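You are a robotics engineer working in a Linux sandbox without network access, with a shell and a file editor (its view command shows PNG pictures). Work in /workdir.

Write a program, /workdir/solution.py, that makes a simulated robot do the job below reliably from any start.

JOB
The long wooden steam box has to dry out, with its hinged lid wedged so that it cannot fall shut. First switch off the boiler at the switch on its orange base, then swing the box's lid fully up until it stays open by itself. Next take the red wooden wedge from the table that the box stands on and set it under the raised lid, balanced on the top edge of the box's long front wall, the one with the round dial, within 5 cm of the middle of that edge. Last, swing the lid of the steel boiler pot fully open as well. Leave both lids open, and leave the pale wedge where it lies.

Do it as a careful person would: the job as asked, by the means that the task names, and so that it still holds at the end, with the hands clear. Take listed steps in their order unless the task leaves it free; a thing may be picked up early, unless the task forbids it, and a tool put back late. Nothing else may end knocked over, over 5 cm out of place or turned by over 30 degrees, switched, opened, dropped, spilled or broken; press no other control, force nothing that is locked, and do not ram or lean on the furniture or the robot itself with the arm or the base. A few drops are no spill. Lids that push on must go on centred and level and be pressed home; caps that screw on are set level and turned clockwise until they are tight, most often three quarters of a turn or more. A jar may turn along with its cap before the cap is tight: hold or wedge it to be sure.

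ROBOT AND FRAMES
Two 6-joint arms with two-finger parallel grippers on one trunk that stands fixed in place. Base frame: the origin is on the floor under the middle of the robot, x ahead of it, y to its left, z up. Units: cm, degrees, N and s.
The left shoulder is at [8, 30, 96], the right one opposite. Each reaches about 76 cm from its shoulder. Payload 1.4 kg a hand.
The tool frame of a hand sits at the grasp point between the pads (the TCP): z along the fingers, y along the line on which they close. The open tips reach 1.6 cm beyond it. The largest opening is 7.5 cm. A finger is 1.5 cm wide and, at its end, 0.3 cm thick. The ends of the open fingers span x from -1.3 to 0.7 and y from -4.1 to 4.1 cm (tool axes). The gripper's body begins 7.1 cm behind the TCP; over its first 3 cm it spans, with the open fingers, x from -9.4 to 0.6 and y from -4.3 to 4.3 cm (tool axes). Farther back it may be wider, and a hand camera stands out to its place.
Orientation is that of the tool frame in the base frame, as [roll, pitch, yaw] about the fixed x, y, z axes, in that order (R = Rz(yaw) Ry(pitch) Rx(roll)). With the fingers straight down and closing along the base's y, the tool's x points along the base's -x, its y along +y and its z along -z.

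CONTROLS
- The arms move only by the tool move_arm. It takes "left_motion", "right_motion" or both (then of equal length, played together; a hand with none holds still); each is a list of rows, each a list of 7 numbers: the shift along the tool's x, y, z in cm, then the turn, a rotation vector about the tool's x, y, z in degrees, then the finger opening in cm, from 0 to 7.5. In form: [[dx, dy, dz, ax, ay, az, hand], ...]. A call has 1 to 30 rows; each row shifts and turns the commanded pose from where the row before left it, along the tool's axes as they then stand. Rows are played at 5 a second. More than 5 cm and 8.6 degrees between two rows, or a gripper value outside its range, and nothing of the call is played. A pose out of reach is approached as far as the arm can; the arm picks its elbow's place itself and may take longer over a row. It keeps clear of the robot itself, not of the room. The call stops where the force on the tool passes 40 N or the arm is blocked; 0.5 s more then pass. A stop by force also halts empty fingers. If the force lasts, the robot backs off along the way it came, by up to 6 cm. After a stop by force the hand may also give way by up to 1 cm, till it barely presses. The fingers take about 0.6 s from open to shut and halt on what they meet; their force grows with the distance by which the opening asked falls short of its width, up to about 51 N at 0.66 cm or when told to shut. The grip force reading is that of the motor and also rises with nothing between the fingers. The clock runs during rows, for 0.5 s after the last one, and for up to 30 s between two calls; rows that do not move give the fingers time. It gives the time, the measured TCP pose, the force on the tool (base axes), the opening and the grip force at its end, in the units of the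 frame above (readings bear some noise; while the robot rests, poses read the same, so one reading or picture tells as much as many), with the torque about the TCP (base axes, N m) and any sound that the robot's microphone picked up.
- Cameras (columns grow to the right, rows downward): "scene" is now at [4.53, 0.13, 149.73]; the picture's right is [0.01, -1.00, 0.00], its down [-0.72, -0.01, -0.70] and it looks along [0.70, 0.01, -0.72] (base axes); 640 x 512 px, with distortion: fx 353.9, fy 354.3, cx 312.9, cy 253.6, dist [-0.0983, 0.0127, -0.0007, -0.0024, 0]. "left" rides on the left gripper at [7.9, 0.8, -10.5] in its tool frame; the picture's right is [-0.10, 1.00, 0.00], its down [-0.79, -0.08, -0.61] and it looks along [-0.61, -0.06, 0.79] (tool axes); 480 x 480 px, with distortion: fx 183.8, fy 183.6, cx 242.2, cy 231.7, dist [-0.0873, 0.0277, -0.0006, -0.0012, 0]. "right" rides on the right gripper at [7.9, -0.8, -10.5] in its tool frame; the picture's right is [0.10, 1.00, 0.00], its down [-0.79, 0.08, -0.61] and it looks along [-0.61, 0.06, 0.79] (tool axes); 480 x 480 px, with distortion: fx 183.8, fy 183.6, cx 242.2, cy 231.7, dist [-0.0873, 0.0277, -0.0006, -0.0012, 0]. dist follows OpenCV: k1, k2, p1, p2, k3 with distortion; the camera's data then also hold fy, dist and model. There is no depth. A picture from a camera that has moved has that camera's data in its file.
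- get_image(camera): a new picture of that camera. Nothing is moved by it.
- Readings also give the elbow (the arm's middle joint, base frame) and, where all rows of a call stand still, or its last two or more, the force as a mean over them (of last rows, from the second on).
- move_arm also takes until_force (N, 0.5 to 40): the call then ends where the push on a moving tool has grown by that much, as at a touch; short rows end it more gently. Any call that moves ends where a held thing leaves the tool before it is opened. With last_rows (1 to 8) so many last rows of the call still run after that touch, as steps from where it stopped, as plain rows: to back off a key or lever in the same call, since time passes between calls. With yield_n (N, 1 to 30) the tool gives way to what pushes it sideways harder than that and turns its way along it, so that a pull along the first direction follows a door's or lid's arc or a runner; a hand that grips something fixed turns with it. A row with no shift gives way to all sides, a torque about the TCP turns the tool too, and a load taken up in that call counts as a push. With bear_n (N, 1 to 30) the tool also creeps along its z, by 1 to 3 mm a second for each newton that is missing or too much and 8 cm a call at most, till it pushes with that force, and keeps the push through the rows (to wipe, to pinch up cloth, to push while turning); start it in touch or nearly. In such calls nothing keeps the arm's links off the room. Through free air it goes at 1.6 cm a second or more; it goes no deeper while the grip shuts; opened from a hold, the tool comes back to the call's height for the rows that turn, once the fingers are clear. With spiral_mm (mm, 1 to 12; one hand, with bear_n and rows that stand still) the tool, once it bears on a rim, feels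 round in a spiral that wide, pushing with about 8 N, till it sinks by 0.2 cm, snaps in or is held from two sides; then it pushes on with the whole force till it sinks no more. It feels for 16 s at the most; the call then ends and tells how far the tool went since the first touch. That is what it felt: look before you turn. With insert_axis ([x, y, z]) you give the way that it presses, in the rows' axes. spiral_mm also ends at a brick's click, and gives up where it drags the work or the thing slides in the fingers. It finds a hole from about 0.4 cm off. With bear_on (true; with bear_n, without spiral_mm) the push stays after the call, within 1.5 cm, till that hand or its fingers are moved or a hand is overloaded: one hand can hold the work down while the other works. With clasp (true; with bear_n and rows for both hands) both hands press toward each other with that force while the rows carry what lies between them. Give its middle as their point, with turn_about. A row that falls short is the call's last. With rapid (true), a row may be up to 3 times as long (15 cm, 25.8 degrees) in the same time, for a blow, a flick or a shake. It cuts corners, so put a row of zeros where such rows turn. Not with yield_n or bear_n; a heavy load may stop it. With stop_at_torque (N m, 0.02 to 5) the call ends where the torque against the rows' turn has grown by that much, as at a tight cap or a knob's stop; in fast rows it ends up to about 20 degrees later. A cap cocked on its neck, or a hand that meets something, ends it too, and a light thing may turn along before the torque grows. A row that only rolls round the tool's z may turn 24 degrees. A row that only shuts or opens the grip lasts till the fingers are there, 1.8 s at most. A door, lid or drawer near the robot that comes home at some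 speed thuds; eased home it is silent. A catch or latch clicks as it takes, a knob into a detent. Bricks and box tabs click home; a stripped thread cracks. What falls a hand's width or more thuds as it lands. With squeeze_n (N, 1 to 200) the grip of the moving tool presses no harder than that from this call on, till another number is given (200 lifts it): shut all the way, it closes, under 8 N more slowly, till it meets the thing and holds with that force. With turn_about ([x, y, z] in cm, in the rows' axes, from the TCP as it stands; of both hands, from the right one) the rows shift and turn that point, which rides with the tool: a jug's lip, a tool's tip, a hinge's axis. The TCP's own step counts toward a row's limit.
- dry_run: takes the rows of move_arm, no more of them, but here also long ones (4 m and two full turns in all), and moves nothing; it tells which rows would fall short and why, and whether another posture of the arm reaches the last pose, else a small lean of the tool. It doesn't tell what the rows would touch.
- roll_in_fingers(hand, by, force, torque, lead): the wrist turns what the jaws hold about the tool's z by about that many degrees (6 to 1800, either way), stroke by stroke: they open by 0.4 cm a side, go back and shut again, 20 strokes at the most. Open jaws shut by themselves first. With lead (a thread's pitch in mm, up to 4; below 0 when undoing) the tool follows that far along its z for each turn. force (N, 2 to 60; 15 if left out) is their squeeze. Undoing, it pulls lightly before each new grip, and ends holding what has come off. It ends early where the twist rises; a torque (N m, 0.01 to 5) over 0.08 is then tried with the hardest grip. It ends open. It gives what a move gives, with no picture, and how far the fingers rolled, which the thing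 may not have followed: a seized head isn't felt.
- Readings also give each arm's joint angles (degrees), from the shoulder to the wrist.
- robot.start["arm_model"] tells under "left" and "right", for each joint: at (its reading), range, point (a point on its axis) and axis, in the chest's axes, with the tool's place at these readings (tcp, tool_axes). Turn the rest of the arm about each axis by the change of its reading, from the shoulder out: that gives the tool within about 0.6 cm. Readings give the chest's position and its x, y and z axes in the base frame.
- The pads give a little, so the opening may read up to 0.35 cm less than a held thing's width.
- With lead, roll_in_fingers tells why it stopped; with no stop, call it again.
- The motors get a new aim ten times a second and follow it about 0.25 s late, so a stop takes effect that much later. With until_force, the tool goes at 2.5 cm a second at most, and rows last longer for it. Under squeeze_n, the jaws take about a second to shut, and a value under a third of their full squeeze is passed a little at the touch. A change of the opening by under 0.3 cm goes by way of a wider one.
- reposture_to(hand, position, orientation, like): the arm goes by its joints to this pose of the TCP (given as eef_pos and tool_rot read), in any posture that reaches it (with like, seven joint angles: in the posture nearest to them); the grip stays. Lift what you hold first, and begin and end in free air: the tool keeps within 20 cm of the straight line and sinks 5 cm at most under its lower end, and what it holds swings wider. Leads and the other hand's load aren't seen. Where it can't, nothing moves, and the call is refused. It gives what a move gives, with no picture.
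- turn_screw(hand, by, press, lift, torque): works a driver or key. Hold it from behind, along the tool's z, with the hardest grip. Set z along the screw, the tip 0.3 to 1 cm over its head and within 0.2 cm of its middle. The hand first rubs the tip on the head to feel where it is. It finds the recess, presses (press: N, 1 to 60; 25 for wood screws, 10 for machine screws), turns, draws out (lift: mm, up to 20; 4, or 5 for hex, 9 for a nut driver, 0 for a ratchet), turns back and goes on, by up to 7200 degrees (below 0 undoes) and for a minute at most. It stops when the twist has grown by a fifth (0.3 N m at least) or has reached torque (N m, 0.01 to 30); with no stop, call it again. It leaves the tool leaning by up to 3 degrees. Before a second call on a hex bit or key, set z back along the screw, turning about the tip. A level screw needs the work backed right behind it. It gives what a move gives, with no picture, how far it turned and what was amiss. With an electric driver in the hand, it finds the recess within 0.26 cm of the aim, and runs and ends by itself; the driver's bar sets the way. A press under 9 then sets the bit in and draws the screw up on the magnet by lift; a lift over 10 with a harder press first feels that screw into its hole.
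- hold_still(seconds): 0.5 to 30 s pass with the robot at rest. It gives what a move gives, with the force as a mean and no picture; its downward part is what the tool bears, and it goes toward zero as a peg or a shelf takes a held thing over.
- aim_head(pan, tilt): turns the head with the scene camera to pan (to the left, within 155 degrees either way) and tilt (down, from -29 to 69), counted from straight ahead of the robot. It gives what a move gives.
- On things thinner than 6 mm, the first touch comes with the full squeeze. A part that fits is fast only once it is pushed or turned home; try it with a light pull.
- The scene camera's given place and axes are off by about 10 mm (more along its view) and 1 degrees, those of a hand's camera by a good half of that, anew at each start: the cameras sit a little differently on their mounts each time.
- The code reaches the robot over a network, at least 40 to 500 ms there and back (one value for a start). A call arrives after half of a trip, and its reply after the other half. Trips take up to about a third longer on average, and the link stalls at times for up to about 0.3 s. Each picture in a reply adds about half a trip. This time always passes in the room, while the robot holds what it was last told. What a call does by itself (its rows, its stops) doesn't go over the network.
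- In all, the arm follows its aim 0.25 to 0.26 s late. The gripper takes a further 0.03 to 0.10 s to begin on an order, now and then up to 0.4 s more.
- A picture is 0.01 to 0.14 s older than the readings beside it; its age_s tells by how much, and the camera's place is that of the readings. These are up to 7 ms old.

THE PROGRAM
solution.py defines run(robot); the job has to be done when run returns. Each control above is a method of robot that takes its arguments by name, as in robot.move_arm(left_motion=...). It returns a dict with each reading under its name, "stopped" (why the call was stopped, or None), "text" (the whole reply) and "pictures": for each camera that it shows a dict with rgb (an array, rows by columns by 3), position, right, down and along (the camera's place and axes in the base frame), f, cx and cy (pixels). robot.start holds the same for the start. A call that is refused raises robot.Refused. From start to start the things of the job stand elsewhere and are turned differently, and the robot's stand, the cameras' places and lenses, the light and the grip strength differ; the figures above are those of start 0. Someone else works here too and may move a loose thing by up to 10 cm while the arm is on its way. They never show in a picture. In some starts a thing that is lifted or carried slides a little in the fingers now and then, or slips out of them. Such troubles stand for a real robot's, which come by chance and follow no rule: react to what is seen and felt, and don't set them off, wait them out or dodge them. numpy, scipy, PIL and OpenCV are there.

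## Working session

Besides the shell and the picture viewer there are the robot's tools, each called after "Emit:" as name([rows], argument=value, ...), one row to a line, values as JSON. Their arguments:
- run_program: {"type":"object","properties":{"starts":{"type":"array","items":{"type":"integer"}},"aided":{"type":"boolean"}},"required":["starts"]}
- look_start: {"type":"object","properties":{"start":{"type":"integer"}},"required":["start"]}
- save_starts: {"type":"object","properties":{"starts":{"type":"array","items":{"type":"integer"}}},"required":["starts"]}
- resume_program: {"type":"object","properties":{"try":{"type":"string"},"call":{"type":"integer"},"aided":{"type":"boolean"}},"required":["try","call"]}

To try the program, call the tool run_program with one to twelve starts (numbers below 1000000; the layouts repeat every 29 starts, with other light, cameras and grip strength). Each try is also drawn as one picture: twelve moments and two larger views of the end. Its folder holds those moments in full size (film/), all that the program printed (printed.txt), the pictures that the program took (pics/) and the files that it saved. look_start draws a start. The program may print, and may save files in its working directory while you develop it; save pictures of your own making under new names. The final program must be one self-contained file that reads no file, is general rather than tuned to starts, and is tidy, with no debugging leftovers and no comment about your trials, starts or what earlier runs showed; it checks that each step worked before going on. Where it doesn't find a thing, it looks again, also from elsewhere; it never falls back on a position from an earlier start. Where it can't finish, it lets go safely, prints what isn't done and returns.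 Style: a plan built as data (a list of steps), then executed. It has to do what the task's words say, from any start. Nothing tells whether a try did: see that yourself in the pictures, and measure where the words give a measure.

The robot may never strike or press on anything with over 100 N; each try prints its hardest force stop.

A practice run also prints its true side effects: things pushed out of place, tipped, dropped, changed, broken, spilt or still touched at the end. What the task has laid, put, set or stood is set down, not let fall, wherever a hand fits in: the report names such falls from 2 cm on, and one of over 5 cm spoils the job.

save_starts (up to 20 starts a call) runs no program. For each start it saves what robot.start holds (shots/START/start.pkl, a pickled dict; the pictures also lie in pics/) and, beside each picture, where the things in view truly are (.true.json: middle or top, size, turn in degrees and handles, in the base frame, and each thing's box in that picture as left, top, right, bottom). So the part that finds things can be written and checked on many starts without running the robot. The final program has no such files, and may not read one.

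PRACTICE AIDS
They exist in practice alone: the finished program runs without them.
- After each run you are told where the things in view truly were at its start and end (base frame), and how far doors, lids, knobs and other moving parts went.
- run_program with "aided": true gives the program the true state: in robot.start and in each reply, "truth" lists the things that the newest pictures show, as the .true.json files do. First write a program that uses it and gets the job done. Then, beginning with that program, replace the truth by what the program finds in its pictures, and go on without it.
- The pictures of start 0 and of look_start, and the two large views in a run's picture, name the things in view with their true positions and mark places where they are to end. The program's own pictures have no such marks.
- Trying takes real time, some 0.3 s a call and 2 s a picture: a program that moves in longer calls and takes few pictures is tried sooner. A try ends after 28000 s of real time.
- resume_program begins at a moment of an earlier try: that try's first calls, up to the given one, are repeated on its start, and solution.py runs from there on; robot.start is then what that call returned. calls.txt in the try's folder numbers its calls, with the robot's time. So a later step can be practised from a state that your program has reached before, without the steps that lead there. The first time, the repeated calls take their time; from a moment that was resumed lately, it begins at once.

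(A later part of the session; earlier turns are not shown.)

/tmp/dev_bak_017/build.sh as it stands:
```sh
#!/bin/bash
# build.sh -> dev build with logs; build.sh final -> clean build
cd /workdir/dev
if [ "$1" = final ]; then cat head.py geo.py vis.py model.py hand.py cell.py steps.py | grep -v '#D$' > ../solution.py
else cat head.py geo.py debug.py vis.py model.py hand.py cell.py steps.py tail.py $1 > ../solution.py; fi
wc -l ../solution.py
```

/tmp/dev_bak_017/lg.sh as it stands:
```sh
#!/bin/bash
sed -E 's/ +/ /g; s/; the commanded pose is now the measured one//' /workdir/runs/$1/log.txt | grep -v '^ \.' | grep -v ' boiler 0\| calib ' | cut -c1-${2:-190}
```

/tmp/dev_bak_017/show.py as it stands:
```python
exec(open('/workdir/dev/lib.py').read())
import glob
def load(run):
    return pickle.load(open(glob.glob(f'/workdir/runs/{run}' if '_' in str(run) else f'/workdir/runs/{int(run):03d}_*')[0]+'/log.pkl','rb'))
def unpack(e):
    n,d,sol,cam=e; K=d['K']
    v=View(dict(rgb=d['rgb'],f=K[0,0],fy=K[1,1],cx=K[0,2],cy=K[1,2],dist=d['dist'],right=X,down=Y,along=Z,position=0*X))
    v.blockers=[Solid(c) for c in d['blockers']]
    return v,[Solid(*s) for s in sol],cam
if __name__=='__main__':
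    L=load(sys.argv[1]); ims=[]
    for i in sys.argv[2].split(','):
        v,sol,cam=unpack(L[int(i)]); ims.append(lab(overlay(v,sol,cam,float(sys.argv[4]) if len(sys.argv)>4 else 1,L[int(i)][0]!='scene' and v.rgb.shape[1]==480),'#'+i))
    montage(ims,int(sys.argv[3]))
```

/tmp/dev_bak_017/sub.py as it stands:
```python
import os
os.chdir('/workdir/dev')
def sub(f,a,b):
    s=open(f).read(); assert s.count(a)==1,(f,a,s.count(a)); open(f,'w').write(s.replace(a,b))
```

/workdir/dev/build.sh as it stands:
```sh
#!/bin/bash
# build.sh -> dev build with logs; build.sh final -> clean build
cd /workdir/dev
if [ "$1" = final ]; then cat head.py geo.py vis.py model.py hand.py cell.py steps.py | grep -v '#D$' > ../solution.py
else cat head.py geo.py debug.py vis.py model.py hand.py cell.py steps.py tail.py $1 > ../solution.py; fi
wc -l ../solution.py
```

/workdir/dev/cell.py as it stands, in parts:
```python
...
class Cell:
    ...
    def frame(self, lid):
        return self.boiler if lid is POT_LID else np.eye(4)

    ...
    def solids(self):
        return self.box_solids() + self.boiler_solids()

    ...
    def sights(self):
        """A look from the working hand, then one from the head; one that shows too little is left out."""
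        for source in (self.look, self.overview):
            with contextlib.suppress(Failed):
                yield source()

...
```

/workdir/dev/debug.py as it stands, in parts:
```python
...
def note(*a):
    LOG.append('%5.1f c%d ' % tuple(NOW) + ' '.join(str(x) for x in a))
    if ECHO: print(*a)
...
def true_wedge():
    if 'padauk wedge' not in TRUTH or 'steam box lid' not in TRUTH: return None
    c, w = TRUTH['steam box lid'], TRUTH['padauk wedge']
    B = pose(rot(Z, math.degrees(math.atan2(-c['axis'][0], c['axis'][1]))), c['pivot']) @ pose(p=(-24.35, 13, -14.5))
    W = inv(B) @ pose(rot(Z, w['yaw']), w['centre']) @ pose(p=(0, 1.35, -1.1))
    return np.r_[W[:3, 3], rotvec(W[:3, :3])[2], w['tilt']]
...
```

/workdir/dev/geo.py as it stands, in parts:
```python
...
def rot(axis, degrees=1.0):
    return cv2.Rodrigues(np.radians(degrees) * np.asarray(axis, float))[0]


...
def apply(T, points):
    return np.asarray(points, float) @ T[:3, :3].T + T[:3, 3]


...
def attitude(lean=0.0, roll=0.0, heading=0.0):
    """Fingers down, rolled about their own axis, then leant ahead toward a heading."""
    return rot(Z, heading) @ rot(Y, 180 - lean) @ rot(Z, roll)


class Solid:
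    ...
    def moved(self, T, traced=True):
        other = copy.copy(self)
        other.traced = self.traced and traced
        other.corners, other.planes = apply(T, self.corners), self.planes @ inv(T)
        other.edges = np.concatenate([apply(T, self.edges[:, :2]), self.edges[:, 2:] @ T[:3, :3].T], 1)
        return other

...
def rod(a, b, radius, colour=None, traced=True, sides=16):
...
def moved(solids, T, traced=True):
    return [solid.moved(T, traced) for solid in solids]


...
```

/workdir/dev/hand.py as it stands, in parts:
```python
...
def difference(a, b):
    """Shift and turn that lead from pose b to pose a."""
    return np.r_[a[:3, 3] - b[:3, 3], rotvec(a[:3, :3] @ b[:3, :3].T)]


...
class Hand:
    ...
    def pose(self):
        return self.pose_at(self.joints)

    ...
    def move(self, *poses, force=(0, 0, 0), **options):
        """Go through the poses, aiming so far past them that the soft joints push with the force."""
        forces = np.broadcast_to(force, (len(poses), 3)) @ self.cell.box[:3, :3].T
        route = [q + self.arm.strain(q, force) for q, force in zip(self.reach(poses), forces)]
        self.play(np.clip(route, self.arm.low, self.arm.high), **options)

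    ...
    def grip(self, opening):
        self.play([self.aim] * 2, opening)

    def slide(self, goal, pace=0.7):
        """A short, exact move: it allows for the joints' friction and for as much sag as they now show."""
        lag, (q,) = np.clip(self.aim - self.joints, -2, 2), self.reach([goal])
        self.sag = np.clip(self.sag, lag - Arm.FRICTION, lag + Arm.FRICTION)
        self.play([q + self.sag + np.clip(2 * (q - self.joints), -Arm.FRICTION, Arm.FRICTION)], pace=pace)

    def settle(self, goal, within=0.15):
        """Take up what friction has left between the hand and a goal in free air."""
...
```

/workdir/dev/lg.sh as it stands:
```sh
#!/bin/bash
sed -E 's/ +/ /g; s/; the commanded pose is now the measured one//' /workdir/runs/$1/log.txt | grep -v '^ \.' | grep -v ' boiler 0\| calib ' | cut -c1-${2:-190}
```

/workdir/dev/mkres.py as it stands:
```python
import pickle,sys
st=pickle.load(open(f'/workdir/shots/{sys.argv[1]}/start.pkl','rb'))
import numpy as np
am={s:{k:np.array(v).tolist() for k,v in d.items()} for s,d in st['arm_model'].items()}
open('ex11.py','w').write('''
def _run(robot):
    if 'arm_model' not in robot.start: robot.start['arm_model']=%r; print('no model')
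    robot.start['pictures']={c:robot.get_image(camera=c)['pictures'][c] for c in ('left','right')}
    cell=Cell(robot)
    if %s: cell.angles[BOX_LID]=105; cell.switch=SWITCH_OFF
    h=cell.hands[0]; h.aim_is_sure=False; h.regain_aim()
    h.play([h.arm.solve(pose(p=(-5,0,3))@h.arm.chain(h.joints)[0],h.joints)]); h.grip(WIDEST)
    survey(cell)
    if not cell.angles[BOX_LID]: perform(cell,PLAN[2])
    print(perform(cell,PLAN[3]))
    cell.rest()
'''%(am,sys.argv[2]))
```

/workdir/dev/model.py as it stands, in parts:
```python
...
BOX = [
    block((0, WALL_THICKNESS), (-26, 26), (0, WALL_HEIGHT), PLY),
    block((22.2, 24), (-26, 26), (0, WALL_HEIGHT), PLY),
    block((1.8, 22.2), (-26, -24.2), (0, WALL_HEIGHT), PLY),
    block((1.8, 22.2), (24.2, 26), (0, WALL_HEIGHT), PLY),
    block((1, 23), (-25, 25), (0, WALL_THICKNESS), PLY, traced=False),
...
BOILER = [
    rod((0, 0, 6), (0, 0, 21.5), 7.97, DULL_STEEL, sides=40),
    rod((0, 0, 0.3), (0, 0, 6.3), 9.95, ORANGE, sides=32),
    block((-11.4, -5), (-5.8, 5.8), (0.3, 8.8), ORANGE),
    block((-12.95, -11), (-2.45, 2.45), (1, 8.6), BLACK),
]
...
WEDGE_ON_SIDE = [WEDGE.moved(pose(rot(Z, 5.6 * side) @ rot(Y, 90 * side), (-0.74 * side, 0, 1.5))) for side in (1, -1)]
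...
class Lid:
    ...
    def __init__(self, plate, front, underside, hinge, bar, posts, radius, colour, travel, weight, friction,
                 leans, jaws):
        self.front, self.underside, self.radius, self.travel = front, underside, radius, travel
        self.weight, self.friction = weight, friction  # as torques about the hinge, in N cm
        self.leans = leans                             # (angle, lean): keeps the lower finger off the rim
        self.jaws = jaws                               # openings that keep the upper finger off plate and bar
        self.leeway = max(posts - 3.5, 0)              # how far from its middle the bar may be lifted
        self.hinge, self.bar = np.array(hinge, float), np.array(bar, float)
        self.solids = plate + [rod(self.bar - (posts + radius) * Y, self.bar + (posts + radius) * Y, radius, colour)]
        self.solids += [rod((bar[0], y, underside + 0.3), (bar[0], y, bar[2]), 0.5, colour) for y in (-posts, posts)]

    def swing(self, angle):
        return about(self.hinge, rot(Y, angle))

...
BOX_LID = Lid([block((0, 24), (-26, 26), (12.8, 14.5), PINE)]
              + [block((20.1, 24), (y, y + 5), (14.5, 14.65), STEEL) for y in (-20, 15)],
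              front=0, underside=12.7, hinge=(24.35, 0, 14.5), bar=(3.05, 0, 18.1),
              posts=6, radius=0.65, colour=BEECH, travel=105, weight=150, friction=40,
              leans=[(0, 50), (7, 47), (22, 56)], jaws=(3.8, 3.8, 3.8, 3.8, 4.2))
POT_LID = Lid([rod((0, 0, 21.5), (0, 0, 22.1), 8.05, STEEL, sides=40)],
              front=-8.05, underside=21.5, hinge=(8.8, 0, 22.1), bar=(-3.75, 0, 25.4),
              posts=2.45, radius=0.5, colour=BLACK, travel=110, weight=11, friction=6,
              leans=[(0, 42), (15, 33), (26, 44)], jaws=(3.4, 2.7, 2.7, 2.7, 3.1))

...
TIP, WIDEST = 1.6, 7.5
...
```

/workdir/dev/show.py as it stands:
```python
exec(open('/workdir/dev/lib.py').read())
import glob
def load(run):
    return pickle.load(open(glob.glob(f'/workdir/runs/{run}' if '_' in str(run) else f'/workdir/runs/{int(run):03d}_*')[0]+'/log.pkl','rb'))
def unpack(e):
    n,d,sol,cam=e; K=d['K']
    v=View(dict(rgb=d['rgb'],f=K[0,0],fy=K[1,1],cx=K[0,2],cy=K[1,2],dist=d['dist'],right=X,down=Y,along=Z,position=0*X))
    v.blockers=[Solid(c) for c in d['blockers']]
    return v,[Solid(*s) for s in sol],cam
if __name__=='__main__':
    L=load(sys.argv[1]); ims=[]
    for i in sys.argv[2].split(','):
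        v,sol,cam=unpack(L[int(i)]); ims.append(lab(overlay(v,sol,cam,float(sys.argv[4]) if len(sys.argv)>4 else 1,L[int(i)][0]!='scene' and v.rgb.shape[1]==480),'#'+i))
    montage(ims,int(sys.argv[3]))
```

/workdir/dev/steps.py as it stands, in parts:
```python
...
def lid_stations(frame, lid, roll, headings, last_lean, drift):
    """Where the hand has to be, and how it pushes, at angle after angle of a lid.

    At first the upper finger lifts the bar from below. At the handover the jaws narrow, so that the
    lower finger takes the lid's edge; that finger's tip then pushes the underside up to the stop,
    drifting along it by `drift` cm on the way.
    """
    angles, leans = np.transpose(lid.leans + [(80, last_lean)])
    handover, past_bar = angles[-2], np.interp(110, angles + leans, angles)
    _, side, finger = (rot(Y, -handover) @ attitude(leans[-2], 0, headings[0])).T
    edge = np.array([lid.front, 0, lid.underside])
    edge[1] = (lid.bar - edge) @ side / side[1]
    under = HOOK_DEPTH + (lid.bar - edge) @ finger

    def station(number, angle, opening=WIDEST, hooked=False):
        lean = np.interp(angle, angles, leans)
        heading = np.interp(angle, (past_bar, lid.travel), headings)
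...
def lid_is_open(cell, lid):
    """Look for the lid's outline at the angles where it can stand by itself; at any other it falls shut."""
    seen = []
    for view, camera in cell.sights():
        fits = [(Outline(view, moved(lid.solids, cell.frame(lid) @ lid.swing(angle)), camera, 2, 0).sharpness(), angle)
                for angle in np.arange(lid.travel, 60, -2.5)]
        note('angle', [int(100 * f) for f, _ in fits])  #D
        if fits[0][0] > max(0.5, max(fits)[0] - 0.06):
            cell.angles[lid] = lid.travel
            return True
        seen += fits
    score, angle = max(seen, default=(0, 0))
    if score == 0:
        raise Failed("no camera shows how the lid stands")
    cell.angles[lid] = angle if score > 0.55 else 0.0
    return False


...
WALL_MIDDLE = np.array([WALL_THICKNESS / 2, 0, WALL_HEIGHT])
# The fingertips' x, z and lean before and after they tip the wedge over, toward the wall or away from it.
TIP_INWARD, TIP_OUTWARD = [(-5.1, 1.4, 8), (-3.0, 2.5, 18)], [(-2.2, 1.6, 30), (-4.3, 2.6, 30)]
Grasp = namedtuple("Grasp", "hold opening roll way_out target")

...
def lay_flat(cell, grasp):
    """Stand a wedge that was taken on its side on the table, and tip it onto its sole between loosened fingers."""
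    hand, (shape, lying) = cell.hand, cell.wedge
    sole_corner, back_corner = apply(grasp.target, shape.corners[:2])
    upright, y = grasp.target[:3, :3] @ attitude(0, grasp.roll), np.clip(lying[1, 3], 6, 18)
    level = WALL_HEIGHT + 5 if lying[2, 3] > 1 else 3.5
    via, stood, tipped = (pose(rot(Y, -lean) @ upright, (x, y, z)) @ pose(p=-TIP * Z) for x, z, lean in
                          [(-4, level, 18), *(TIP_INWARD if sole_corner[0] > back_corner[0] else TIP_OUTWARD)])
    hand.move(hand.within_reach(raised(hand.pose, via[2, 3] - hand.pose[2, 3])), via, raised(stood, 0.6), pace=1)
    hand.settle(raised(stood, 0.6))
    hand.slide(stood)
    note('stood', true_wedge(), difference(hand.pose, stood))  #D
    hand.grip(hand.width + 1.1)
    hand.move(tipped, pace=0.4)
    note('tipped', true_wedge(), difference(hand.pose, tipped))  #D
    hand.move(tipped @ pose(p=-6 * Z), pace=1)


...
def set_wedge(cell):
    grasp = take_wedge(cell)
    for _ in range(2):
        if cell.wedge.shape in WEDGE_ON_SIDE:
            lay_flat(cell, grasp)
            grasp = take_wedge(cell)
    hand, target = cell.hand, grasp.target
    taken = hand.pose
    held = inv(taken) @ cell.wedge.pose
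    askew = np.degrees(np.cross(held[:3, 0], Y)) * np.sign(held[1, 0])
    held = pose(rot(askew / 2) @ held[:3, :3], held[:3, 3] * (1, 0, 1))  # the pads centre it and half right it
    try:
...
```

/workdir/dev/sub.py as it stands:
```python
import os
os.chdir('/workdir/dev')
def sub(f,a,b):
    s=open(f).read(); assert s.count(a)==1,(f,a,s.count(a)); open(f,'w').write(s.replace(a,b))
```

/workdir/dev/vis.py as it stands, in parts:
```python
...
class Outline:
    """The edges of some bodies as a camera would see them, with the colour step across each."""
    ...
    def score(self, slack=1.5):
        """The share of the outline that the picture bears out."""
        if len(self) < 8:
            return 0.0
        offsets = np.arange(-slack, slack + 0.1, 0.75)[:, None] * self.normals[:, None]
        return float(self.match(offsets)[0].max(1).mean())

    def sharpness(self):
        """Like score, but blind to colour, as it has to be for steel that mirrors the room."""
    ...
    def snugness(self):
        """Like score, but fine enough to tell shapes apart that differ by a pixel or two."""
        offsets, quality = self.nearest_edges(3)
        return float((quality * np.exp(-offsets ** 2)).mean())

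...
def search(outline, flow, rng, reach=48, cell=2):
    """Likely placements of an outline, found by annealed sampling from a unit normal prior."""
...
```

```bash
cd /workdir/dev; for b in 026_start15 024_start15 017_start15; do ./lg.sh $b 150 | sed -n '/== swing the box/,$p;/chose left . \[ 2/,$p' | uniq | grep 'chose\| lid [0-9]\|look #[0-7] ' | awk '/lid 5[0-9]|lid 6/{exit}1' | tail -9; echo; done; grep calib ../runs/02[456]_start15/log.txt ../runs/017_start15/log.txt; python3 show.py 025_start15 3,4 2; cp /tmp/v.png /tmp/a.png; python3 show.py 026_start15 3,4 2; python3 -c "
from PIL import Image
a=Image.open('/tmp/a.png');b=Image.open('/tmp/v.png');c=Image.new('RGB',(a.width,a.height*2));c.paste(a,(0,0));c.paste(b,(0,a.height));c.save('/tmp/v.png')"; ls ../runs/025_start15/film
```

```text
140.8 c4 look #1 [0.66] [ 0.02 0.11 -0.07 1.05 0.36 -0.66]
142.9 c5 look #2 [0.58] [ 0.02 -0.02 0.04 0.14 0.31 -0.23]
145.9 c7 look #3 [0.54] [ 0.06 0.07 -0.16 -0.03 0.89 -0.27]
149.8 c9 lid 0 0.0 -0.0 F 8.9 lag -0.2 [ 0.1 0.2 0.1 1.3 -0.2 -0. ] 7.42 [ 4. -1. 8.] lead 7.0
150.8 c10 lid 4 2.0 -0.0 F 8.8 lag 0.6 [-0.1 0.4 -0.6 2.6 0.2 -0.4] 7.42 [ 5. -1. 10.] lead 6.2
153.9 c11 lid 22 18.5 -0.0 F 7.7 lag 0.6 [-0.7 0.4 -0.5 3.2 0.9 0. ] 3.88 [ 8. -2. 9.] lead 7.4
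155.1 c12 lid 27 22.4 -0.0 F 7.9 lag 1.1 [-0.8 0.3 -0.9 3.5 1.9 -0.5] 3.88 [ 6. -0. 7.] lead 8.3
157.7 c13 lid 41 40.5 -0.0 F 9.0 lag -0.3 [ 0.1 0.1 0.4 0.2 -0.6 -0.3] 7.51 [ 8. -4. 9.] lead 6.9
158.8 c14 lid 48 47.4 -0.0 F 8.1 lag -0.3 [ 0. 0.1 0.3 0.8 0.1 -0.1] 7.51 [-4. 6. 3.] lead 7.7

 11.3 c1 look #1 [0.65] [ 0.09 0.12 -0.51 1.22 1.17 -1.07]
 13.4 c2 look #2 [0.59] [ 0.02 0.02 -0.09 0.21 0.19 -0.28]
 16.3 c4 look #3 [0.53] [ 0.02 0.05 0.02 -0.13 0.2 -0.19]
 20.0 c6 lid 0 0.0 -0.0 F 8.9 lag -0.0 [ 0.1 0.3 -0. 2. -0.4 0.3] 7.45 [ 5. -4. 7.] lead 6.8
 21.2 c7 lid 4 1.4 -0.0 F 8.9 lag 0.8 [-0.3 0.5 -0.8 2.9 0.5 -0.2] 7.43 [ 3. -0. 11.] lead 6.8
 23.8 c8 lid 22 18.7 -0.0 F 7.9 lag 0.5 [-0.7 0.4 -0.3 3.5 1. -0.1] 3.88 [ 9. -3. 8.] lead 8.1
 25.1 c9 lid 27 23.1 -0.0 F 8.0 lag 0.8 [-0.6 0.3 -0.6 3.2 1.6 -0.2] 3.87 [ 5. -0. 6.] lead 8.7
 27.7 c10 lid 41 40.3 -0.0 F 8.9 lag -0.3 [ 0.2 0.1 0.2 -0.1 -0.5 -0.3] 7.51 [ 6. -2. 8.] lead 6.9
 28.9 c11 lid 48 47.6 -0.0 F 8.0 lag -0.3 [ 0.2 -0. 0.2 0.4 0.3 -0.3] 7.51 [-0. 2. 3.] lead 8.0

 24.4 c9 look #5 [0.74] [ 0. -0. -0.01 -0.07 0.02 -0.03]
 29.7 c10 look #6 [0.65] [ 0.1 0.19 -0.57 1.3 1.18 -1.01]
 31.8 c11 look #7 [0.58] [ 0.04 0.04 -0.07 0.05 0.23 -0.28]
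 38.6 c15 lid 0 0.0 -0.0 F 8.9 lag -0.1 [ 0.1 0.3 0.1 1.9 -0.3 -0.1] 7.43 [0. 4. 7.] lead 6.9
 39.6 c16 lid 4 1.6 -0.0 F 8.8 lag 0.7 [-0.2 0.5 -0.7 2.6 0.4 -0.5] 7.43 [ 4. 0. 12.] lead 6.4
 43.0 c17 lid 22 19.2 -0.0 F 7.7 lag 0.3 [-0.6 0.3 -0.1 3.2 0.8 0.1] 3.87 [1. 5. 6.] lead 8.1
 44.1 c18 lid 27 22.7 -0.0 F 7.7 lag 1.0 [-0.6 0.3 -0.8 3.4 2.1 -0.2] 3.87 [ 9. -4. 9.] lead 9.1
 46.7 c19 lid 41 39.9 -0.0 F 8.7 lag -0.1 [ 0.2 -0. -0.1 -0.2 -0.3 -1. ] 7.5 [ 5. -3. 9.] lead 6.3
 47.9 c20 lid 48 46.3 -0.0 F 8.0 lag 0.1 [ 0. -0. -0.2 0.8 0.9 -0.6] 7.5 [1. 2. 5.] lead 7.9

../runs/024_start15/log.txt:  0.0 c0 calib left 0.63 [ 0.11  0.26 -0.86  0.3   0.13 -0.3 ]
../runs/024_start15/log.txt: 11.3 c1 calib left 0.82 [ 0.11  0.26 -0.79  0.34  0.02 -0.34]
../runs/025_start15/log.txt: 60.3 c3 calib left 0.7 [ 0.15  0.23 -0.88  0.37  0.03 -0.31]
../runs/025_start15/log.txt: 71.1 c4 calib left 0.82 [ 0.08  0.22 -0.77  0.35  0.19 -0.36]
../runs/026_start15/log.txt:131.5 c3 calib left 0.7 [ 0.15  0.2  -0.85  0.4   0.05 -0.36]
../runs/026_start15/log.txt:140.8 c4 calib left 0.83 [ 0.11  0.2  -0.76  0.39  0.15 -0.37]
../runs/017_start15/log.txt:  0.0 c0 calib left 0.63 [ 0.11  0.26 -0.86  0.3   0.13 -0.3 ]
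../runs/017_start15/log.txt:  0.0 c0 calib right 0.75 [ 0.26 -0.14 -0.73  0.33  0.36 -0.21]
../runs/017_start15/log.txt:  8.6 c1 calib right 0.61 [ 0.27 -0.12 -0.78  0.4   0.31 -0.12]
../runs/017_start15/log.txt: 20.5 c8 calib right 0.59 [ 0.24 -0.13 -0.77  0.37  0.5  -0.16]
../runs/017_start15/log.txt: 24.4 c9 calib left 0.63 [ 0.11  0.26 -0.86  0.29  0.13 -0.3 ]
../runs/017_start15/log.txt: 29.7 c10 calib left 0.82 [ 0.11  0.26 -0.8   0.33  0.01 -0.33]
../runs/017_start15/log.txt:108.5 c53 calib right 0.72 [ 0.25 -0.15 -0.79  0.33  0.46 -0.2 ]
../runs/017_start15/log.txt:112.8 c54 calib right 0.64 [ 0.22 -0.16 -0.73  0.31  0.49 -0.25]
../runs/017_start15/log.txt:115.3 c55 calib right 0.59 [ 0.24 -0.14 -0.77  0.29  0.48 -0.16]
../runs/017_start15/log.txt:118.7 c57 calib right 0.51 [ 0.24 -0.14 -0.77  0.33  0.5  -0.14]
../runs/017_start15/log.txt:150.6 c84 calib right 0.65 [ 0.19 -0.16 -0.68  0.28  0.54 -0.21]
../runs/017_start15/log.txt:155.2 c85 calib right 0.72 [ 0.23 -0.15 -0.75  0.29  0.45 -0.19]
../runs/017_start15/log.txt:155.2 c85 calib right 0.71 [ 0.24 -0.15 -0.75  0.3   0.44 -0.2 ]
../runs/017_start15/log.txt:155.2 c85 calib right 0.73 [ 0.24 -0.15 -0.75  0.29  0.44 -0.21]
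../runs/017_start15/log.txt:155.2 c85 calib right 0.73 [ 0.24 -0.15 -0.75  0.29  0.44 -0.21]
00_0s.png
01_24s.png
02_46s.png
03_67s.png
04_93s.png
05_121s.png
06_164s.png
07_187s.png
08_206s.png
09_226s.png
10_245s.png
11_265s.png
```

View /tmp/v.png

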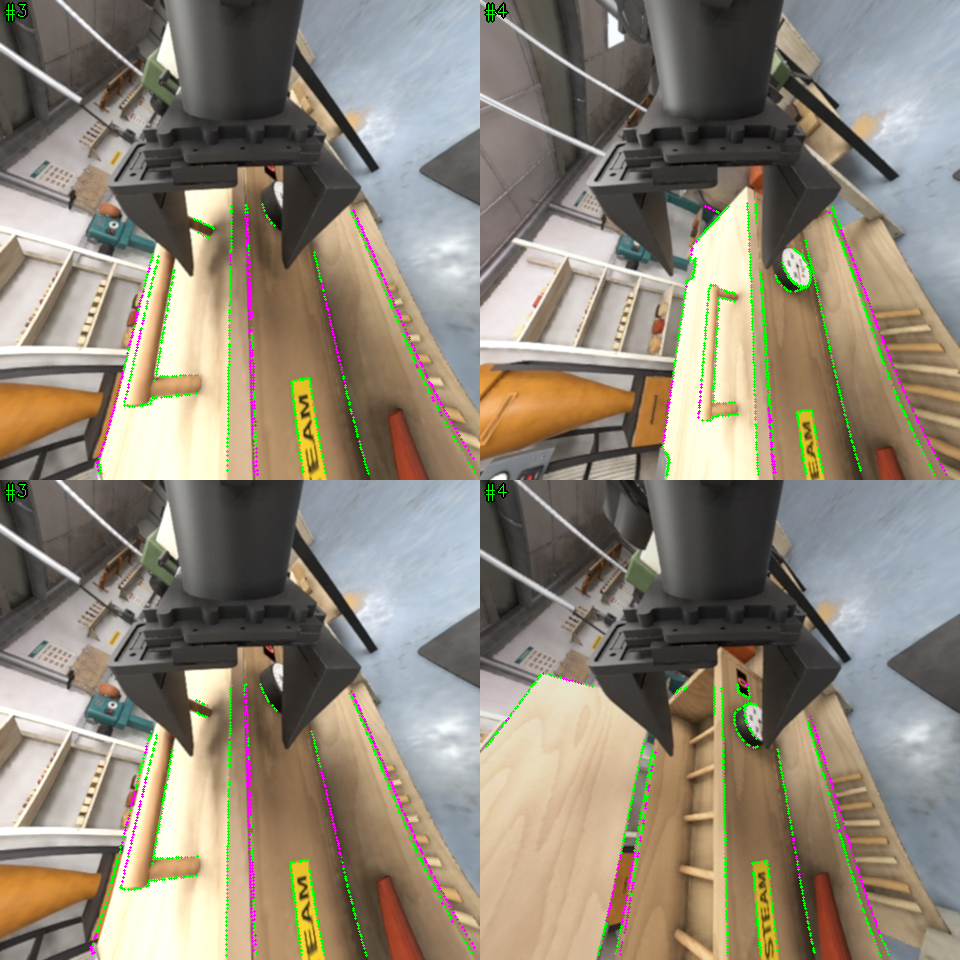

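```bash
cd /workdir/dev; cat > /tmp/t.py <<'EOF'
import sys; sys.path.insert(0,'/workdir/dev')
__name__='x'; exec(open('/workdir/dev/show.py').read())
import re,collections
res=collections.defaultdict(list)
for r in sorted(glob.glob('/workdir/runs/01[3-7]_*')+glob.glob('/workdir/runs/020_*')+['/workdir/runs/025_start15']):
    if not os.path.exists(r+'/log.pkl'): continue
    L=pickle.load(open(r+'/log.pkl','rb')); lines=[l for l in open(r+'/log.txt') if not l.startswith('        .')]
    step=None; first=False; last=None; use=[]
    for l in lines:
        if '==' in l: step=BOX_LID if "box's lid" in l else POT_LID if "pot's lid" in l else 'rev' if 'review' in l else None; first=False; trav=0
        if ' chose ' in l: trav=0
        if ' travel ' in l and step in (BOX_LID,POT_LID): trav=1
        m=re.search(r' (look|overview) #(\d+)',l)
        if m:
            last=int(m.group(2))
            if m.group(1)=='overview': use+= [(last,BOX_LID),(last,POT_LID)]
            elif step in (BOX_LID,POT_LID) and trav: use.append((last,step)); trav=0
            elif step=='rev': use.append((last,BOX_LID))
    if '025' in r: use=[(4,BOX_LID)]
    for i,lid in set(use):
        v,sol,cam=unpack(L[i])
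        if len(sol)!=25: continue
        a=BOILER[2].corners; b=sol[18].corners; R=Rotation.align_vectors(b-b.mean(0),a-a.mean(0))[0].as_matrix(); B=pose(R,b.mean(0)-R@a.mean(0))
        F=B if lid is POT_LID else np.eye(4)
        bar=sol[22 if lid is POT_LID else 13].corners.mean(0); shut=np.linalg.norm(bar-apply(F,lid.bar))<1
        back=moved(BOX+moved(BOILER,B)+moved(lid.solids[:-3],F),np.eye(4),False)
        o=Outline(v,moved(lid.solids[-3:],F)+back,cam,2)
        if len(o)>=8: res['pot' if lid is POT_LID else 'box',L[i][0]=='scene',shut].append((o.score(),o.snugness(),len(o),Outline(v,moved(lid.solids,F@lid.swing(lid.travel)),cam,2,0).sharpness()))
for k in sorted(res):
    a=np.array(res[k]); print(k,len(a),*[np.percentile(a[:,j],[0,5,50,95,100]) for j in (0,1,3)],a[:,2].min())
EOF
time python3 /tmp/t.py
```

```text
('box', False, np.False_) 130 [0.01 0.02 0.09 0.16 0.17] [0.   0.   0.02 0.05 0.06] [0.66 0.73 0.78 0.87 0.88] 37.0
('box', False, np.True_) 51 [0.6  0.62 0.69 0.82 0.87] [0.4  0.41 0.51 0.64 0.65] [0.23 0.33 0.52 0.64 0.66] 15.0
('box', True, np.False_) 47 [0.02 0.02 0.06 0.11 0.15] [0.   0.   0.02 0.04 0.06] [0.85 0.86 0.87 0.88 0.89] 27.0
('pot', False, np.False_) 25 [0.   0.   0.   0.1  0.22] [0.   0.   0.   0.   0.03] [0.65 0.66 0.71 0.77 0.8 ] 77.0
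('pot', False, np.True_) 31 [0.86 0.87 0.91 0.94 0.95] [0.38 0.38 0.5  0.74 0.81] [0.   0.   0.12 0.15 0.18] 11.0
('pot', True, np.False_) 23 [0. 0. 0. 0. 0.] [0. 0. 0. 0. 0.] [0.71 0.73 0.76 0.8  0.81] 37.0
('pot', True, np.True_) 25 [0.71 0.76 0.77 0.86 0.87] [0.4  0.42 0.45 0.56 0.58] [0.15 0.15 0.16 0.22 0.22] 45.0
real	0m23.163s
user	0m21.141s
sys	0m0.758s
```

```bash
cd /workdir/dev; cat > /tmp/e.py <<'EOF'
from sub import *
sub('model.py', """                 leans, jaws):""", """                 leans, jaws, slant):""")
sub('model.py', """        self.leeway = max(""", """        self.slant = slant                             # angle plus lean at which that finger is well past the bar
        self.leeway = max(""")
sub('model.py', """        self.solids = plate + [rod(self.bar - (posts + radius) * Y, self.bar + (posts + radius) * Y, radius, colour)]
        self.solids += [rod((bar[0], y, underside + 0.3), (bar[0], y, bar[2]), 0.5, colour) for y in (-posts, posts)]
""", """        self.handle = [rod(self.bar - (posts + radius) * Y, self.bar + (posts + radius) * Y, radius, colour)]
        self.handle += [rod((bar[0], y, underside + 0.3), (bar[0], y, bar[2]), 0.5, colour) for y in (-posts, posts)]
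        self.solids = plate + self.handle
""")
sub('model.py', "jaws=(3.8, 3.8, 3.8, 3.8, 4.2))", "jaws=(3.8, 3.8, 3.8, 3.8, 4.5), slant=118)")
sub('model.py', "jaws=(3.4, 2.7, 2.7, 2.7, 3.1))", "jaws=(3.4, 2.7, 2.7, 2.7, 3.1), slant=112)")
sub('steps.py', "np.interp(110, angles + leans, angles)", "np.interp(lid.slant, angles + leans, angles)")
sub('steps.py', '''    """Look for the lid's outline at the angles where it can stand by itself; at any other it falls shut."""
    seen = []
    for view, camera in cell.sights():
''', '''    """Look for the handle of the shut lid, then for the lid at the angles where it can stand by itself."""
    shut, seen = moved(lid.handle, cell.frame(lid)) + moved(lid.solids, cell.frame(lid), traced=False), []
    for view, camera in cell.sights():
        note('handle', round(Outline(view, shut, camera, 2).score(), 2))  #D
        if Outline(view, shut, camera, 2).score() > 0.4:
            cell.angles[lid] = 0.0
            return False
''')
EOF
PYTHONPATH=$PYTHONPATH:/workdir/dev python3 /tmp/e.py
sed -i 's/^        back=.*/        back=moved(lid.solids,F,False)/' /tmp/t.py; python3 /tmp/t.py | cut -c1-70; ./build.sh ex11.py
```

```text
('box', False, np.False_) 130 [0.01 0.02 0.09 0.16 0.17] [0.   0.   0.
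('box', False, np.True_) 51 [0.6  0.62 0.69 0.82 0.87] [0.4  0.41 0.51
('box', True, np.False_) 47 [0.02 0.02 0.06 0.11 0.15] [0.   0.   0.02
('pot', False, np.False_) 25 [0.   0.   0.   0.1  0.22] [0.   0.   0. 
('pot', False, np.True_) 31 [0.86 0.87 0.91 0.94 0.95] [0.38 0.38 0.5 
('pot', True, np.False_) 23 [0. 0. 0. 0. 0.] [0. 0. 0. 0. 0.] [0.71 0.
('pot', True, np.True_) 25 [0.71 0.76 0.77 0.86 0.87] [0.4  0.42 0.45 
1447 ../solution.py
```

Emit:
resume_program(try="021_start15", call=40, aided=true)

```text
start 15: the program ran to its end; ended at 188 s after 91 calls; force stops 0; side effects: none; picture: runs/027_start15/film.png
truly, at the start (base frame, cm): steam boiler switch middle [47.9, -28.0, 77.9], turned to 50.0 degrees (shut 0.0, open 50.0); steam box lid middle [62.9, 13.0, 86.0], turned to -0.0 degrees (shut 0.0, open 105.0); padauk wedge middle [46.2, 26.0, 73.5], turned 0.0 degrees; boiler lid middle [62.7, -28.0, 94.7], turned to -0.0 degrees (shut 0.0, open 110.0); pine wedge middle [46.5, -15.0, 73.5], turned 0.0 degrees
truly, at the end (base frame, cm): steam boiler switch middle [47.9, -28.0, 77.9], turned to 50.0 degrees (shut 0.0, open 50.0); steam box lid middle [77.7, 13.0, 99.1], turned to 105.0 degrees (shut 0.0, open 105.0); padauk wedge middle [51.9, 13.8, 86.1], turned 0.0 degrees; boiler lid middle [62.7, -28.0, 94.7], turned to -0.0 degrees (shut 0.0, open 110.0); pine wedge middle [46.5, -15.0, 73.5], turned 0.0 degrees
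truly, parts that move: steam boiler switch turns from 0 (shut) to 50 (open) degrees: 50 at the start, 50 to 50 on the way, 50 at the end; steam box lid turns from 0 (shut) to 105 (open) degrees: -0 at the start, -0 to 105 on the way, 105 at the end; boiler lid turns from 0 (shut) to 110 (open) degrees: -0 at the start, -0 to -0 on the way, -0 at the end
True
```

```bash
cd /workdir/dev; ./lg.sh 027_start15 150 | grep -v ' look \| travel \|settled\|chose\| home\| down\|in hand\| lid [6-9]'; python3 mkres.py 0 True; ./build.sh ex11.py
```

```text
 60.3 c3 bench [0.7, 0.5, 0.52, 0.29] [0.73]
 60.3 c3 == swing the box's lid fully up
 79.8 c9 lid 0 0.0 -0.0 F 8.9 lag -0.1 [ 0.2 0.4 0.1 1.4 -0.4 0.1] 7.4 [1. 2. 9.] lead 6.6
 80.8 c10 lid 4 2.2 -0.0 F 8.8 lag 0.5 [-0.1 0.6 -0.5 2.6 0.2 -0.3] 7.41 [ 3. 0. 11.] lead 6.5
 83.9 c11 lid 22 18.0 -0.0 F 7.6 lag 0.8 [-0.8 0.5 -0.6 3.3 1.2 -0.1] 3.86 [ 6. -2. 8.] lead 7.2
 85.3 c12 lid 28 24.7 -0.0 F 7.9 lag 0.5 [-0.4 0.3 -0.4 3. 1.2 -0.3] 3.85 [2. 3. 6.] lead 8.3
 88.0 c13 lid 46 44.6 -0.0 F 8.2 lag -0.1 [ 0.1 0.2 0. 0.3 0.4 -0.6] 7.52 [ 9. -4. 7.] lead 7.2
 89.1 c14 lid 52 51.2 -0.0 F 7.5 lag -0.1 [ 0. 0.2 0.1 0.6 1.1 -0.8] 7.52 [ 2. -0. 3.] lead 7.9
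 90.1 c15 lid 59 57.2 -0.0 F 6.8 lag 0.2 [-0.2 0.2 -0.1 0.7 1.3 -0.3] 7.52 [ 7. -2. 2.] lead 6.7
104.0 c25 handle 0.02
104.0 c25 angle [81, 73, 57, 51, 52, 49, 46, 41, 33, 27, 26, 21, 18, 15, 16, 13, 12, 12]
104.0 c25 == set the red wedge on the box's front wall
104.0 c25 wedge #6 0.93 3 [-2.81 14.36 -0.01] [ 0.09 -0.74 -9.69] true [ -1.11 12.94 0.4 -97. 90. ]
112.9 c27 wedge #8 1.04 2 [-2.79 14.36 0. ] [-0.24 -1.09 -9.85] true [ -1.11 12.94 0.4 -97. 90. ]
117.9 c28 wedge #9 1.04 2 [-2.8 14.37 0.02] [-0.75 -1.14 -9.86] true [ -1.11 12.94 0.4 -97. 90. ]
117.9 c28 grasp [-3.08 16.34 3.27] [ 0.35 -0.07 -0.93] 3.3895002799600293
127.0 c37 wedge #10 0.84 2 [-2.73 14.31 -0.02] [-0.36 -0.5 -9.76] true [ -1.1 13.01 0.4 -94. 90. ]
129.9 c39 gripped 1.83 [-2.37 14.55 0.9 1. 67. ]
134.4 c42 stood [-1.96 12.83 0.9 9. 59. ] [-0. -0.06 0.04 0.01 -0.31 -0.19]
137.6 c44 tipped [-2.63 12.75 -0. -1. 0. ] [ 0.07 -0.05 -0.37 -0.04 0.53 -0.23]
139.6 c45 wedge #12 1.19 0 [-2.66 12.75 -0.07] [-0.53 -0.62 -0.72] true [-2.63 12.75 -0. -1. 0. ]
145.1 c47 wedge #14 1.24 0 [-2.74 12.75 0.01] [-0.39 -0.44 -0.92] true [-2.63 12.75 -0. -1. 0. ]
150.0 c48 wedge #15 1.06 0 [-2.71 12.72 -0.03] [-0.65 -0.27 -0.99] true [-2.63 12.75 -0. -1. 0. ]
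150.0 c48 grasp [-3.23 14.6 2.47] [ 0.35 -0.02 -0.94] 4.2
159.0 c57 wedge #16 0.94 0 [-2.77 12.59 -0.06] [-0.29 -0.18 -0.87] true [-2.63 12.75 -0. -1. 0. ]
162.1 c59 gripped 3.0 [-2.47 12.85 0.2 1. 8. ]
180.5 c70 released [ 0.95 2.15 12.6 0. 0. ]
182.7 c71 wedge #22 1.27 0 [ 1.09 2.09 12.7 ] [-1.09 0.15 -0.84] true [ 0.95 2.15 12.6 0. 0. ]
1447 ../solution.py
```

Emit:
resume_program(try="022_start29", call=68, aided=true)

```text
start 29: the program ran to its end; ended at 187 s after 53 calls; force stops 0; side effects: none; picture: runs/028_start29/film.png
truly, at the start (base frame, cm): steam boiler switch middle [47.9, -23.0, 77.9], turned to 50.0 degrees (shut 0.0, open 50.0); steam box lid middle [62.9, 18.0, 86.0], turned to -0.0 degrees (shut 0.0, open 105.0); padauk wedge middle [46.2, 37.8, 73.5], turned 0.0 degrees; boiler lid middle [62.7, -23.0, 94.7], turned to -0.0 degrees (shut 0.0, open 110.0); pine wedge middle [46.5, -3.2, 73.5], turned 0.0 degrees
truly, at the end (base frame, cm): steam boiler switch middle [48.0, -23.0, 76.3], turned to 0.1 degrees (shut 0.0, open 50.0); steam box lid middle [77.7, 18.0, 99.1], turned to 105.0 degrees (shut 0.0, open 105.0); padauk wedge middle [52.0, 18.1, 86.1], turned 0.0 degrees; boiler lid middle [62.7, -23.0, 94.7], turned to -0.0 degrees (shut 0.0, open 110.0); pine wedge middle [46.5, -3.2, 73.5], turned 0.0 degrees
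truly, parts that move: steam boiler switch turns from 0 (shut) to 50 (open) degrees: 50 at the start, 0.1 to 50 on the way, 0.1 at the end; steam box lid turns from 0 (shut) to 105 (open) degrees: -0 at the start, -0 to 105 on the way, 105 at the end; boiler lid turns from 0 (shut) to 110 (open) degrees: -0 at the start, -0 to -0 on the way, -0 at the end
True
```

```bash
cd /workdir/dev; ./lg.sh 028_start29 150 | grep -v ' look \| travel \|settled\|chose\| home\| down\|in hand\| lid [6-9]'; grep -l "held thing" ../runs/*/printed.txt
```

```text
103.6 c3 bench [0.75, 0.6] [0.71]
103.6 c3 == set the red wedge on the box's front wall
103.6 c3 wedge #2 1.1 2 [-2.75 22.65 -0.03] [-0.17 -0.75 3.16] true [ -2.82 20.8 0.4 164. 90. ]
118.8 c5 wedge #4 1.02 2 [-3.02 23.29 -0.09] [-0.14 -0.69 2.79] true [ -2.82 20.8 0.4 164. 90. ]
124.4 c6 wedge #5 1.03 2 [-2.85 23.33 -0.07] [-0.44 -0.6 2.57] true [ -2.82 20.8 0.4 164. 90. ]
124.4 c6 grasp [-3.4 24.93 3.12] [ 0.29 0.01 -0.96] 3.3895002799600293
127.8 c8 wedge #6 1.02 2 [-2.87 23.47 -0.13] [-0.68 -0.49 2.37] true [ -2.82 20.8 0.4 164. 90. ]
130.8 c10 gripped 1.96 [-2.42 23.45 0.8 3. 79. ]
136.1 c13 stood [-2.15 16.25 1.1 0. 66. ] [-0.16 -0.11 -0.19 -0.17 0.34 -0.44]
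139.5 c15 tipped [-4.04 15.95 -0. 4. 0. ] [-0.05 -0.1 -0.4 -0.02 0.49 -0.11]
141.5 c16 wedge #8 1.2 0 [-4.16 15.95 -0.01] [-0.04 -0.45 3.96] true [-4.04 15.95 -0. 4. 0. ]
147.7 c18 wedge #10 1.22 0 [-4.16 15.9 0.09] [-0.09 -0.75 3.61] true [-4.04 15.95 -0. 4. 0. ]
152.7 c19 wedge #11 1.16 0 [-4.09 15.94 0.14] [-0.31 -0.79 3.58] true [-4.04 15.95 -0. 4. 0. ]
152.7 c19 grasp [-4.42 17.04 2.36] [ 0.15 0. -0.99] 5.0
159.7 c25 wedge #12 1.21 0 [-4.09 16.17 0.08] [-0.3 -0.78 3.57] true [-4.04 15.95 -0. 4. 0. ]
162.8 c27 gripped 3.05 [-4.17 15.94 -0. 5. 0. ]
179.0 c36 released [ 1.05 1.45 12.6 0. 0. ]
181.4 c37 wedge #18 1.19 0 [ 0.96 1.5 12.79] [-0.18 -0.07 -0.27] true [ 1.05 1.45 12.6 0. 0. ]
../runs/008_start18/printed.txt
../runs/015_start7/printed.txt
../runs/020_start24/printed.txt
../runs/022_start29/printed.txt
../runs/026_start15/printed.txt
```

```bash
cd /workdir/dev; cp ex11.py ex12.py; cat >> ex12.py <<'EOF'
_lay=lay_flat; _once=[True]
def lay_flat(cell,g):
    a,b=apply(g.target,cell.wedge.shape.corners[:2]); print('inward' if a[0]>b[0] else 'outward')
    if not _once[0]: return _lay(cell,g)
    _once[0]=False; hand=cell.hand
    P=lambda x,z,roll: pose(attitude(0,roll),(x,18,z))@pose(p=-TIP*Z)
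    hand.move(P(-4.2,2.5,g.roll),P(-7,3,g.roll),P(-12,4,g.roll*0.7),P(-15,4,0),P(-12,4,-g.roll*0.7),P(-7,3,-g.roll),P(-4.3,2,-g.roll),pace=1.2)
    hand.settle(P(-4.3,2,-g.roll)); hand.slide(P(-4.3,1.4,-g.roll)); hand.grip(hand.width+1); hand.slide(P(-4.3,4,-g.roll)); print(true_wedge())
EOF
./build.sh ex12.py
```

```text
1455 ../solution.py
```

Emit:
resume_program(try="022_start29", call=68, aided=true)

```text
start 29: the program ran to its end; ended at 235 s after 78 calls; force stops 0; side effects: padauk wedge tipped; picture: runs/029_start29/film.png
truly, at the start (base frame, cm): steam boiler switch middle [47.9, -23.0, 77.9], turned to 50.0 degrees (shut 0.0, open 50.0); steam box lid middle [62.9, 18.0, 86.0], turned to -0.0 degrees (shut 0.0, open 105.0); padauk wedge middle [46.2, 37.8, 73.5], turned 0.0 degrees; boiler lid middle [62.7, -23.0, 94.7], turned to -0.0 degrees (shut 0.0, open 110.0); pine wedge middle [46.5, -3.2, 73.5], turned 0.0 degrees
truly, at the end (base frame, cm): steam boiler switch middle [48.0, -23.0, 76.3], turned to 0.1 degrees (shut 0.0, open 50.0); steam box lid middle [77.7, 18.0, 99.1], turned to 105.0 degrees (shut 0.0, open 105.0); padauk wedge middle [51.4, 19.2, 86.5], turned -175.0 degrees; boiler lid middle [62.7, -23.0, 94.7], turned to -0.0 degrees (shut 0.0, open 110.0); pine wedge middle [46.5, -3.2, 73.5], turned 0.0 degrees
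truly, parts that move: steam boiler switch turns from 0 (shut) to 50 (open) degrees: 50 at the start, 0.1 to 50 on the way, 0.1 at the end; steam box lid turns from 0 (shut) to 105 (open) degrees: -0 at the start, -0 to 105 on the way, 105 at the end; boiler lid turns from 0 (shut) to 110 (open) degrees: -0 at the start, -0 to -0 on the way, -0 at the end
outward
[  -4.56   18.96    0.4  -172.     90.  ]
inward
True
```

```bash
cd /workdir/dev; ./lg.sh 029_start29 170 | grep -v ' look \| travel \|settled\|chose\| home\| lid [6-9]' | tail -n +9
```

```text
150.3 c17 wedge #8 1.13 2 [-4.61 19.27 0.08] [ 0.55 0.24 173.52] true [ -4.56 18.96 0.4 -172. 90. ]
156.2 c19 wedge #10 0.96 2 [-4.49 18.94 0.09] [ -2.36 0.77 173.66] true [ -4.56 18.96 0.4 -172. 90. ]
161.1 c20 wedge #11 1.08 2 [-4.6 19. 0.05] [ -0.02 0.28 173.49] true [ -4.56 18.96 0.4 -172. 90. ]
161.1 c20 grasp [-4.81 18.18 2.99] [ 0.07 -0.01 -1. ] 4.189500279960029
169.0 c27 wedge #12 0.91 2 [-4.66 18.97 0.05] [ 0.16 0.48 173.35] true [ -4.56 18.96 0.4 -172. 90. ]
171.9 c29 gripped 1.85 [ -4.42 18.99 0.4 -166. 90. ]
177.2 c32 stood [-5.47 21.55 0.4 1. 94. ] [-0.03 -0.09 0.08 0.05 0.4 -0.05]
181.2 c34 tipped [ -5.88 19.94 0.4 101. 90. ] [-0.34 0.08 -0.48 0.28 1.41 -0.24]
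183.2 c35 wedge #14 0.97 2 [-3.93 19.05 -0.1 ] [ 1.28 0.3 -174.2 ] true [ -5.88 19.84 0.4 101. 90. ]
194.0 c37 wedge #16 1.14 2 [-4.09 19.01 0.03] [ 1.26 0.65 -174.35] true [ -5.88 19.84 0.4 101. 90. ]
197.8 c38 wedge #17 1.03 2 [-4.03 18.98 0.02] [ 0.61 0.56 -174.6 ] true [ -5.88 19.84 0.4 101. 90. ]
197.8 c38 grasp [-4.26 17.59 3.21] [ 0.21 0.03 -0.98] 4.189500279960029
205.3 c45 wedge #18 0.96 2 [-3.94 19.26 -0.04] [ 0.35 0.86 -174.32] true [ -5.88 19.84 0.4 101. 90. ]
208.4 c47 gripped 1.73 [ -4.65 21.45 0.4 0. 104. ]
214.8 c48 in hand #20 0.74 [ 0.08 -0.06 -0.18 6.5 1.23 0.75] at [ 0.88 0.52 15.81] [-10.54 1.41 178.84] true [ 0.6 2.8 16. -15. 97. ] 1.73
217.3 c49 in hand #22 0.74 [ 0.05 0.03 -0.11 0.32 -0.21 -0.49] at [ 0.72 0.21 13.72] [ 0.45 0.42 -179.31] true [ 1.44 2.03 13.9 -62. 90. ] 1.73
222.5 c53 down [-0.05 -0.14 0.29 -0.08 -0.14 -0.22] [ 1.71 1.78 13.1 -69. 90. ] [ 0.03 0.46 0.1 -0.23 0.04 0.35]
223.9 c54 down [ 0.06 0.05 0.15 -0.02 -0.36 -0.02] [ 0.59 2.54 13. -6. 90. ] [-0.04 1.43 0.47 -0.55 0.17 0.23]
225.2 c55 down [ 0.04 -0.02 0.1 -0.23 -0.41 -0.02] [ 0.61 2.54 13. -7. 91. ] [ 0.26 2.01 0.74 -0.93 0.13 0.22]
227.4 c57 released [ 0.57 -0.14 13. -175. 90. ]
229.6 c58 wedge #24 1.14 2 [ 0.87 0.26 12.7 ] [ -0.18 -0.7 179.12] true [ 0.57 -0.14 13. -175. 90. ]
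```

```bash
cd /workdir/dev; cat > /tmp/e.py <<'EOF'
from sub import *
sub('steps.py', """# The fingertips' x, z and lean before and after they tip the wedge over, toward the wall or away from it.
TIP_INWARD, TIP_OUTWARD = [(-5.1, 1.4, 8), (-3.0, 2.5, 18)], [(-2.2, 1.6, 30), (-4.3, 2.6, 30)]
""", """# The fingertips' x, z and lean as they tip the wedge over, toward the wall or away from it.
TIP_INWARD = [(-4.9, 1.4, 8), (-4.9, 2.8, 14), (-2.9, 3.0, 20)]
TIP_OUTWARD = [(-2.2, 1.6, 30), (-4.3, 2.6, 30)]
""")
sub('steps.py', """    via, stood, tipped = (pose(rot(Y, -lean) @ upright, (x, y, z)) @ pose(p=-TIP * Z) for x, z, lean in
                          [(""", """    via, stood, *tipping = (pose(rot(Y, -lean) @ upright, (x, y, z)) @ pose(p=-TIP * Z) for x, z, lean in
                            [(""")
sub('steps.py', """    hand.move(tipped, pace=0.4)
    note('tipped', true_wedge(), difference(hand.pose, tipped))  #D
    hand.move(tipped @ pose(p=-6 * Z), pace=1)
""", """    for place in tipping:
        hand.slide(place, pace=0.4)
        note('tipped', true_wedge(), difference(hand.pose, place))  #D
    hand.move(tipping[-1] @ pose(p=-6 * Z), pace=1)
""")
sub('steps.py', """    for _ in range(2):
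        if cell.wedge.shape in WEDGE_ON_SIDE:""", """    for _ in range(3):
        if cell.wedge.shape in WEDGE_ON_SIDE:""")
EOF
PYTHONPATH=$PYTHONPATH:/workdir/dev python3 /tmp/e.py; ./build.sh ex12.py
```

```text
1457 ../solution.py
```

Emit:
resume_program(try="022_start29", call=68, aided=true)

```text
start 29: the program ran to its end; ended at 263 s after 99 calls; force stops 0; side effects: padauk wedge tipped; picture: runs/030_start29/film.png
truly, at the start (base frame, cm): steam boiler switch middle [47.9, -23.0, 77.9], turned to 50.0 degrees (shut 0.0, open 50.0); steam box lid middle [62.9, 18.0, 86.0], turned to -0.0 degrees (shut 0.0, open 105.0); padauk wedge middle [46.2, 37.8, 73.5], turned 0.0 degrees; boiler lid middle [62.7, -23.0, 94.7], turned to -0.0 degrees (shut 0.0, open 110.0); pine wedge middle [46.5, -3.2, 73.5], turned 0.0 degrees
truly, at the end (base frame, cm): steam boiler switch middle [48.0, -23.0, 76.3], turned to 0.1 degrees (shut 0.0, open 50.0); steam box lid middle [77.7, 18.0, 99.1], turned to 105.0 degrees (shut 0.0, open 105.0); padauk wedge middle [51.5, 19.2, 86.5], turned -175.0 degrees; boiler lid middle [62.7, -23.0, 94.7], turned to -0.0 degrees (shut 0.0, open 110.0); pine wedge middle [46.5, -3.2, 73.5], turned 0.0 degrees
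truly, parts that move: steam boiler switch turns from 0 (shut) to 50 (open) degrees: 50 at the start, 0.1 to 50 on the way, 0.1 at the end; steam box lid turns from 0 (shut) to 105 (open) degrees: -0 at the start, -0 to 105 on the way, 105 at the end; boiler lid turns from 0 (shut) to 110 (open) degrees: -0 at the start, -0 to -0 on the way, -0 at the end
outward
[-6.59 20.54  0.4  97.   90.  ]
inward
inward
True
```

```bash
cd /workdir/dev; ./lg.sh 030_start29 170 | grep 'stood\|tipped\|FAIL\|!!'; ./build.sh
```

```text
184.5 c35 stood [-4.96 21.65 0.4 -4. 99. ] [ 0.17 0.08 0.12 -0.14 -0.32 -0.02]
187.9 c37 tipped [-6.4 20.13 0.4 93. 90. ] [-0.17 -0.01 -0.24 -0.36 0.39 0.09]
189.9 c38 tipped [ -3.89 18.87 0.4 -169. 90. ] [-0.19 -0.06 0.02 0.1 0.17 0.07]
215.3 c53 stood [ -4.93 22.28 0.5 -18. 98. ] [-0.12 0.19 0.33 0.27 0.17 0.01]
218.4 c55 tipped [ -4.89 19.67 0.4 -169. 90. ] [ 0.03 -0.04 -0.48 -0.4 0.33 0.04]
220.4 c56 tipped [ -3.99 19.57 0.4 -169. 90. ] [-0.21 -0.21 0.08 0.09 0.11 -0.08]
1437 ../solution.py
```

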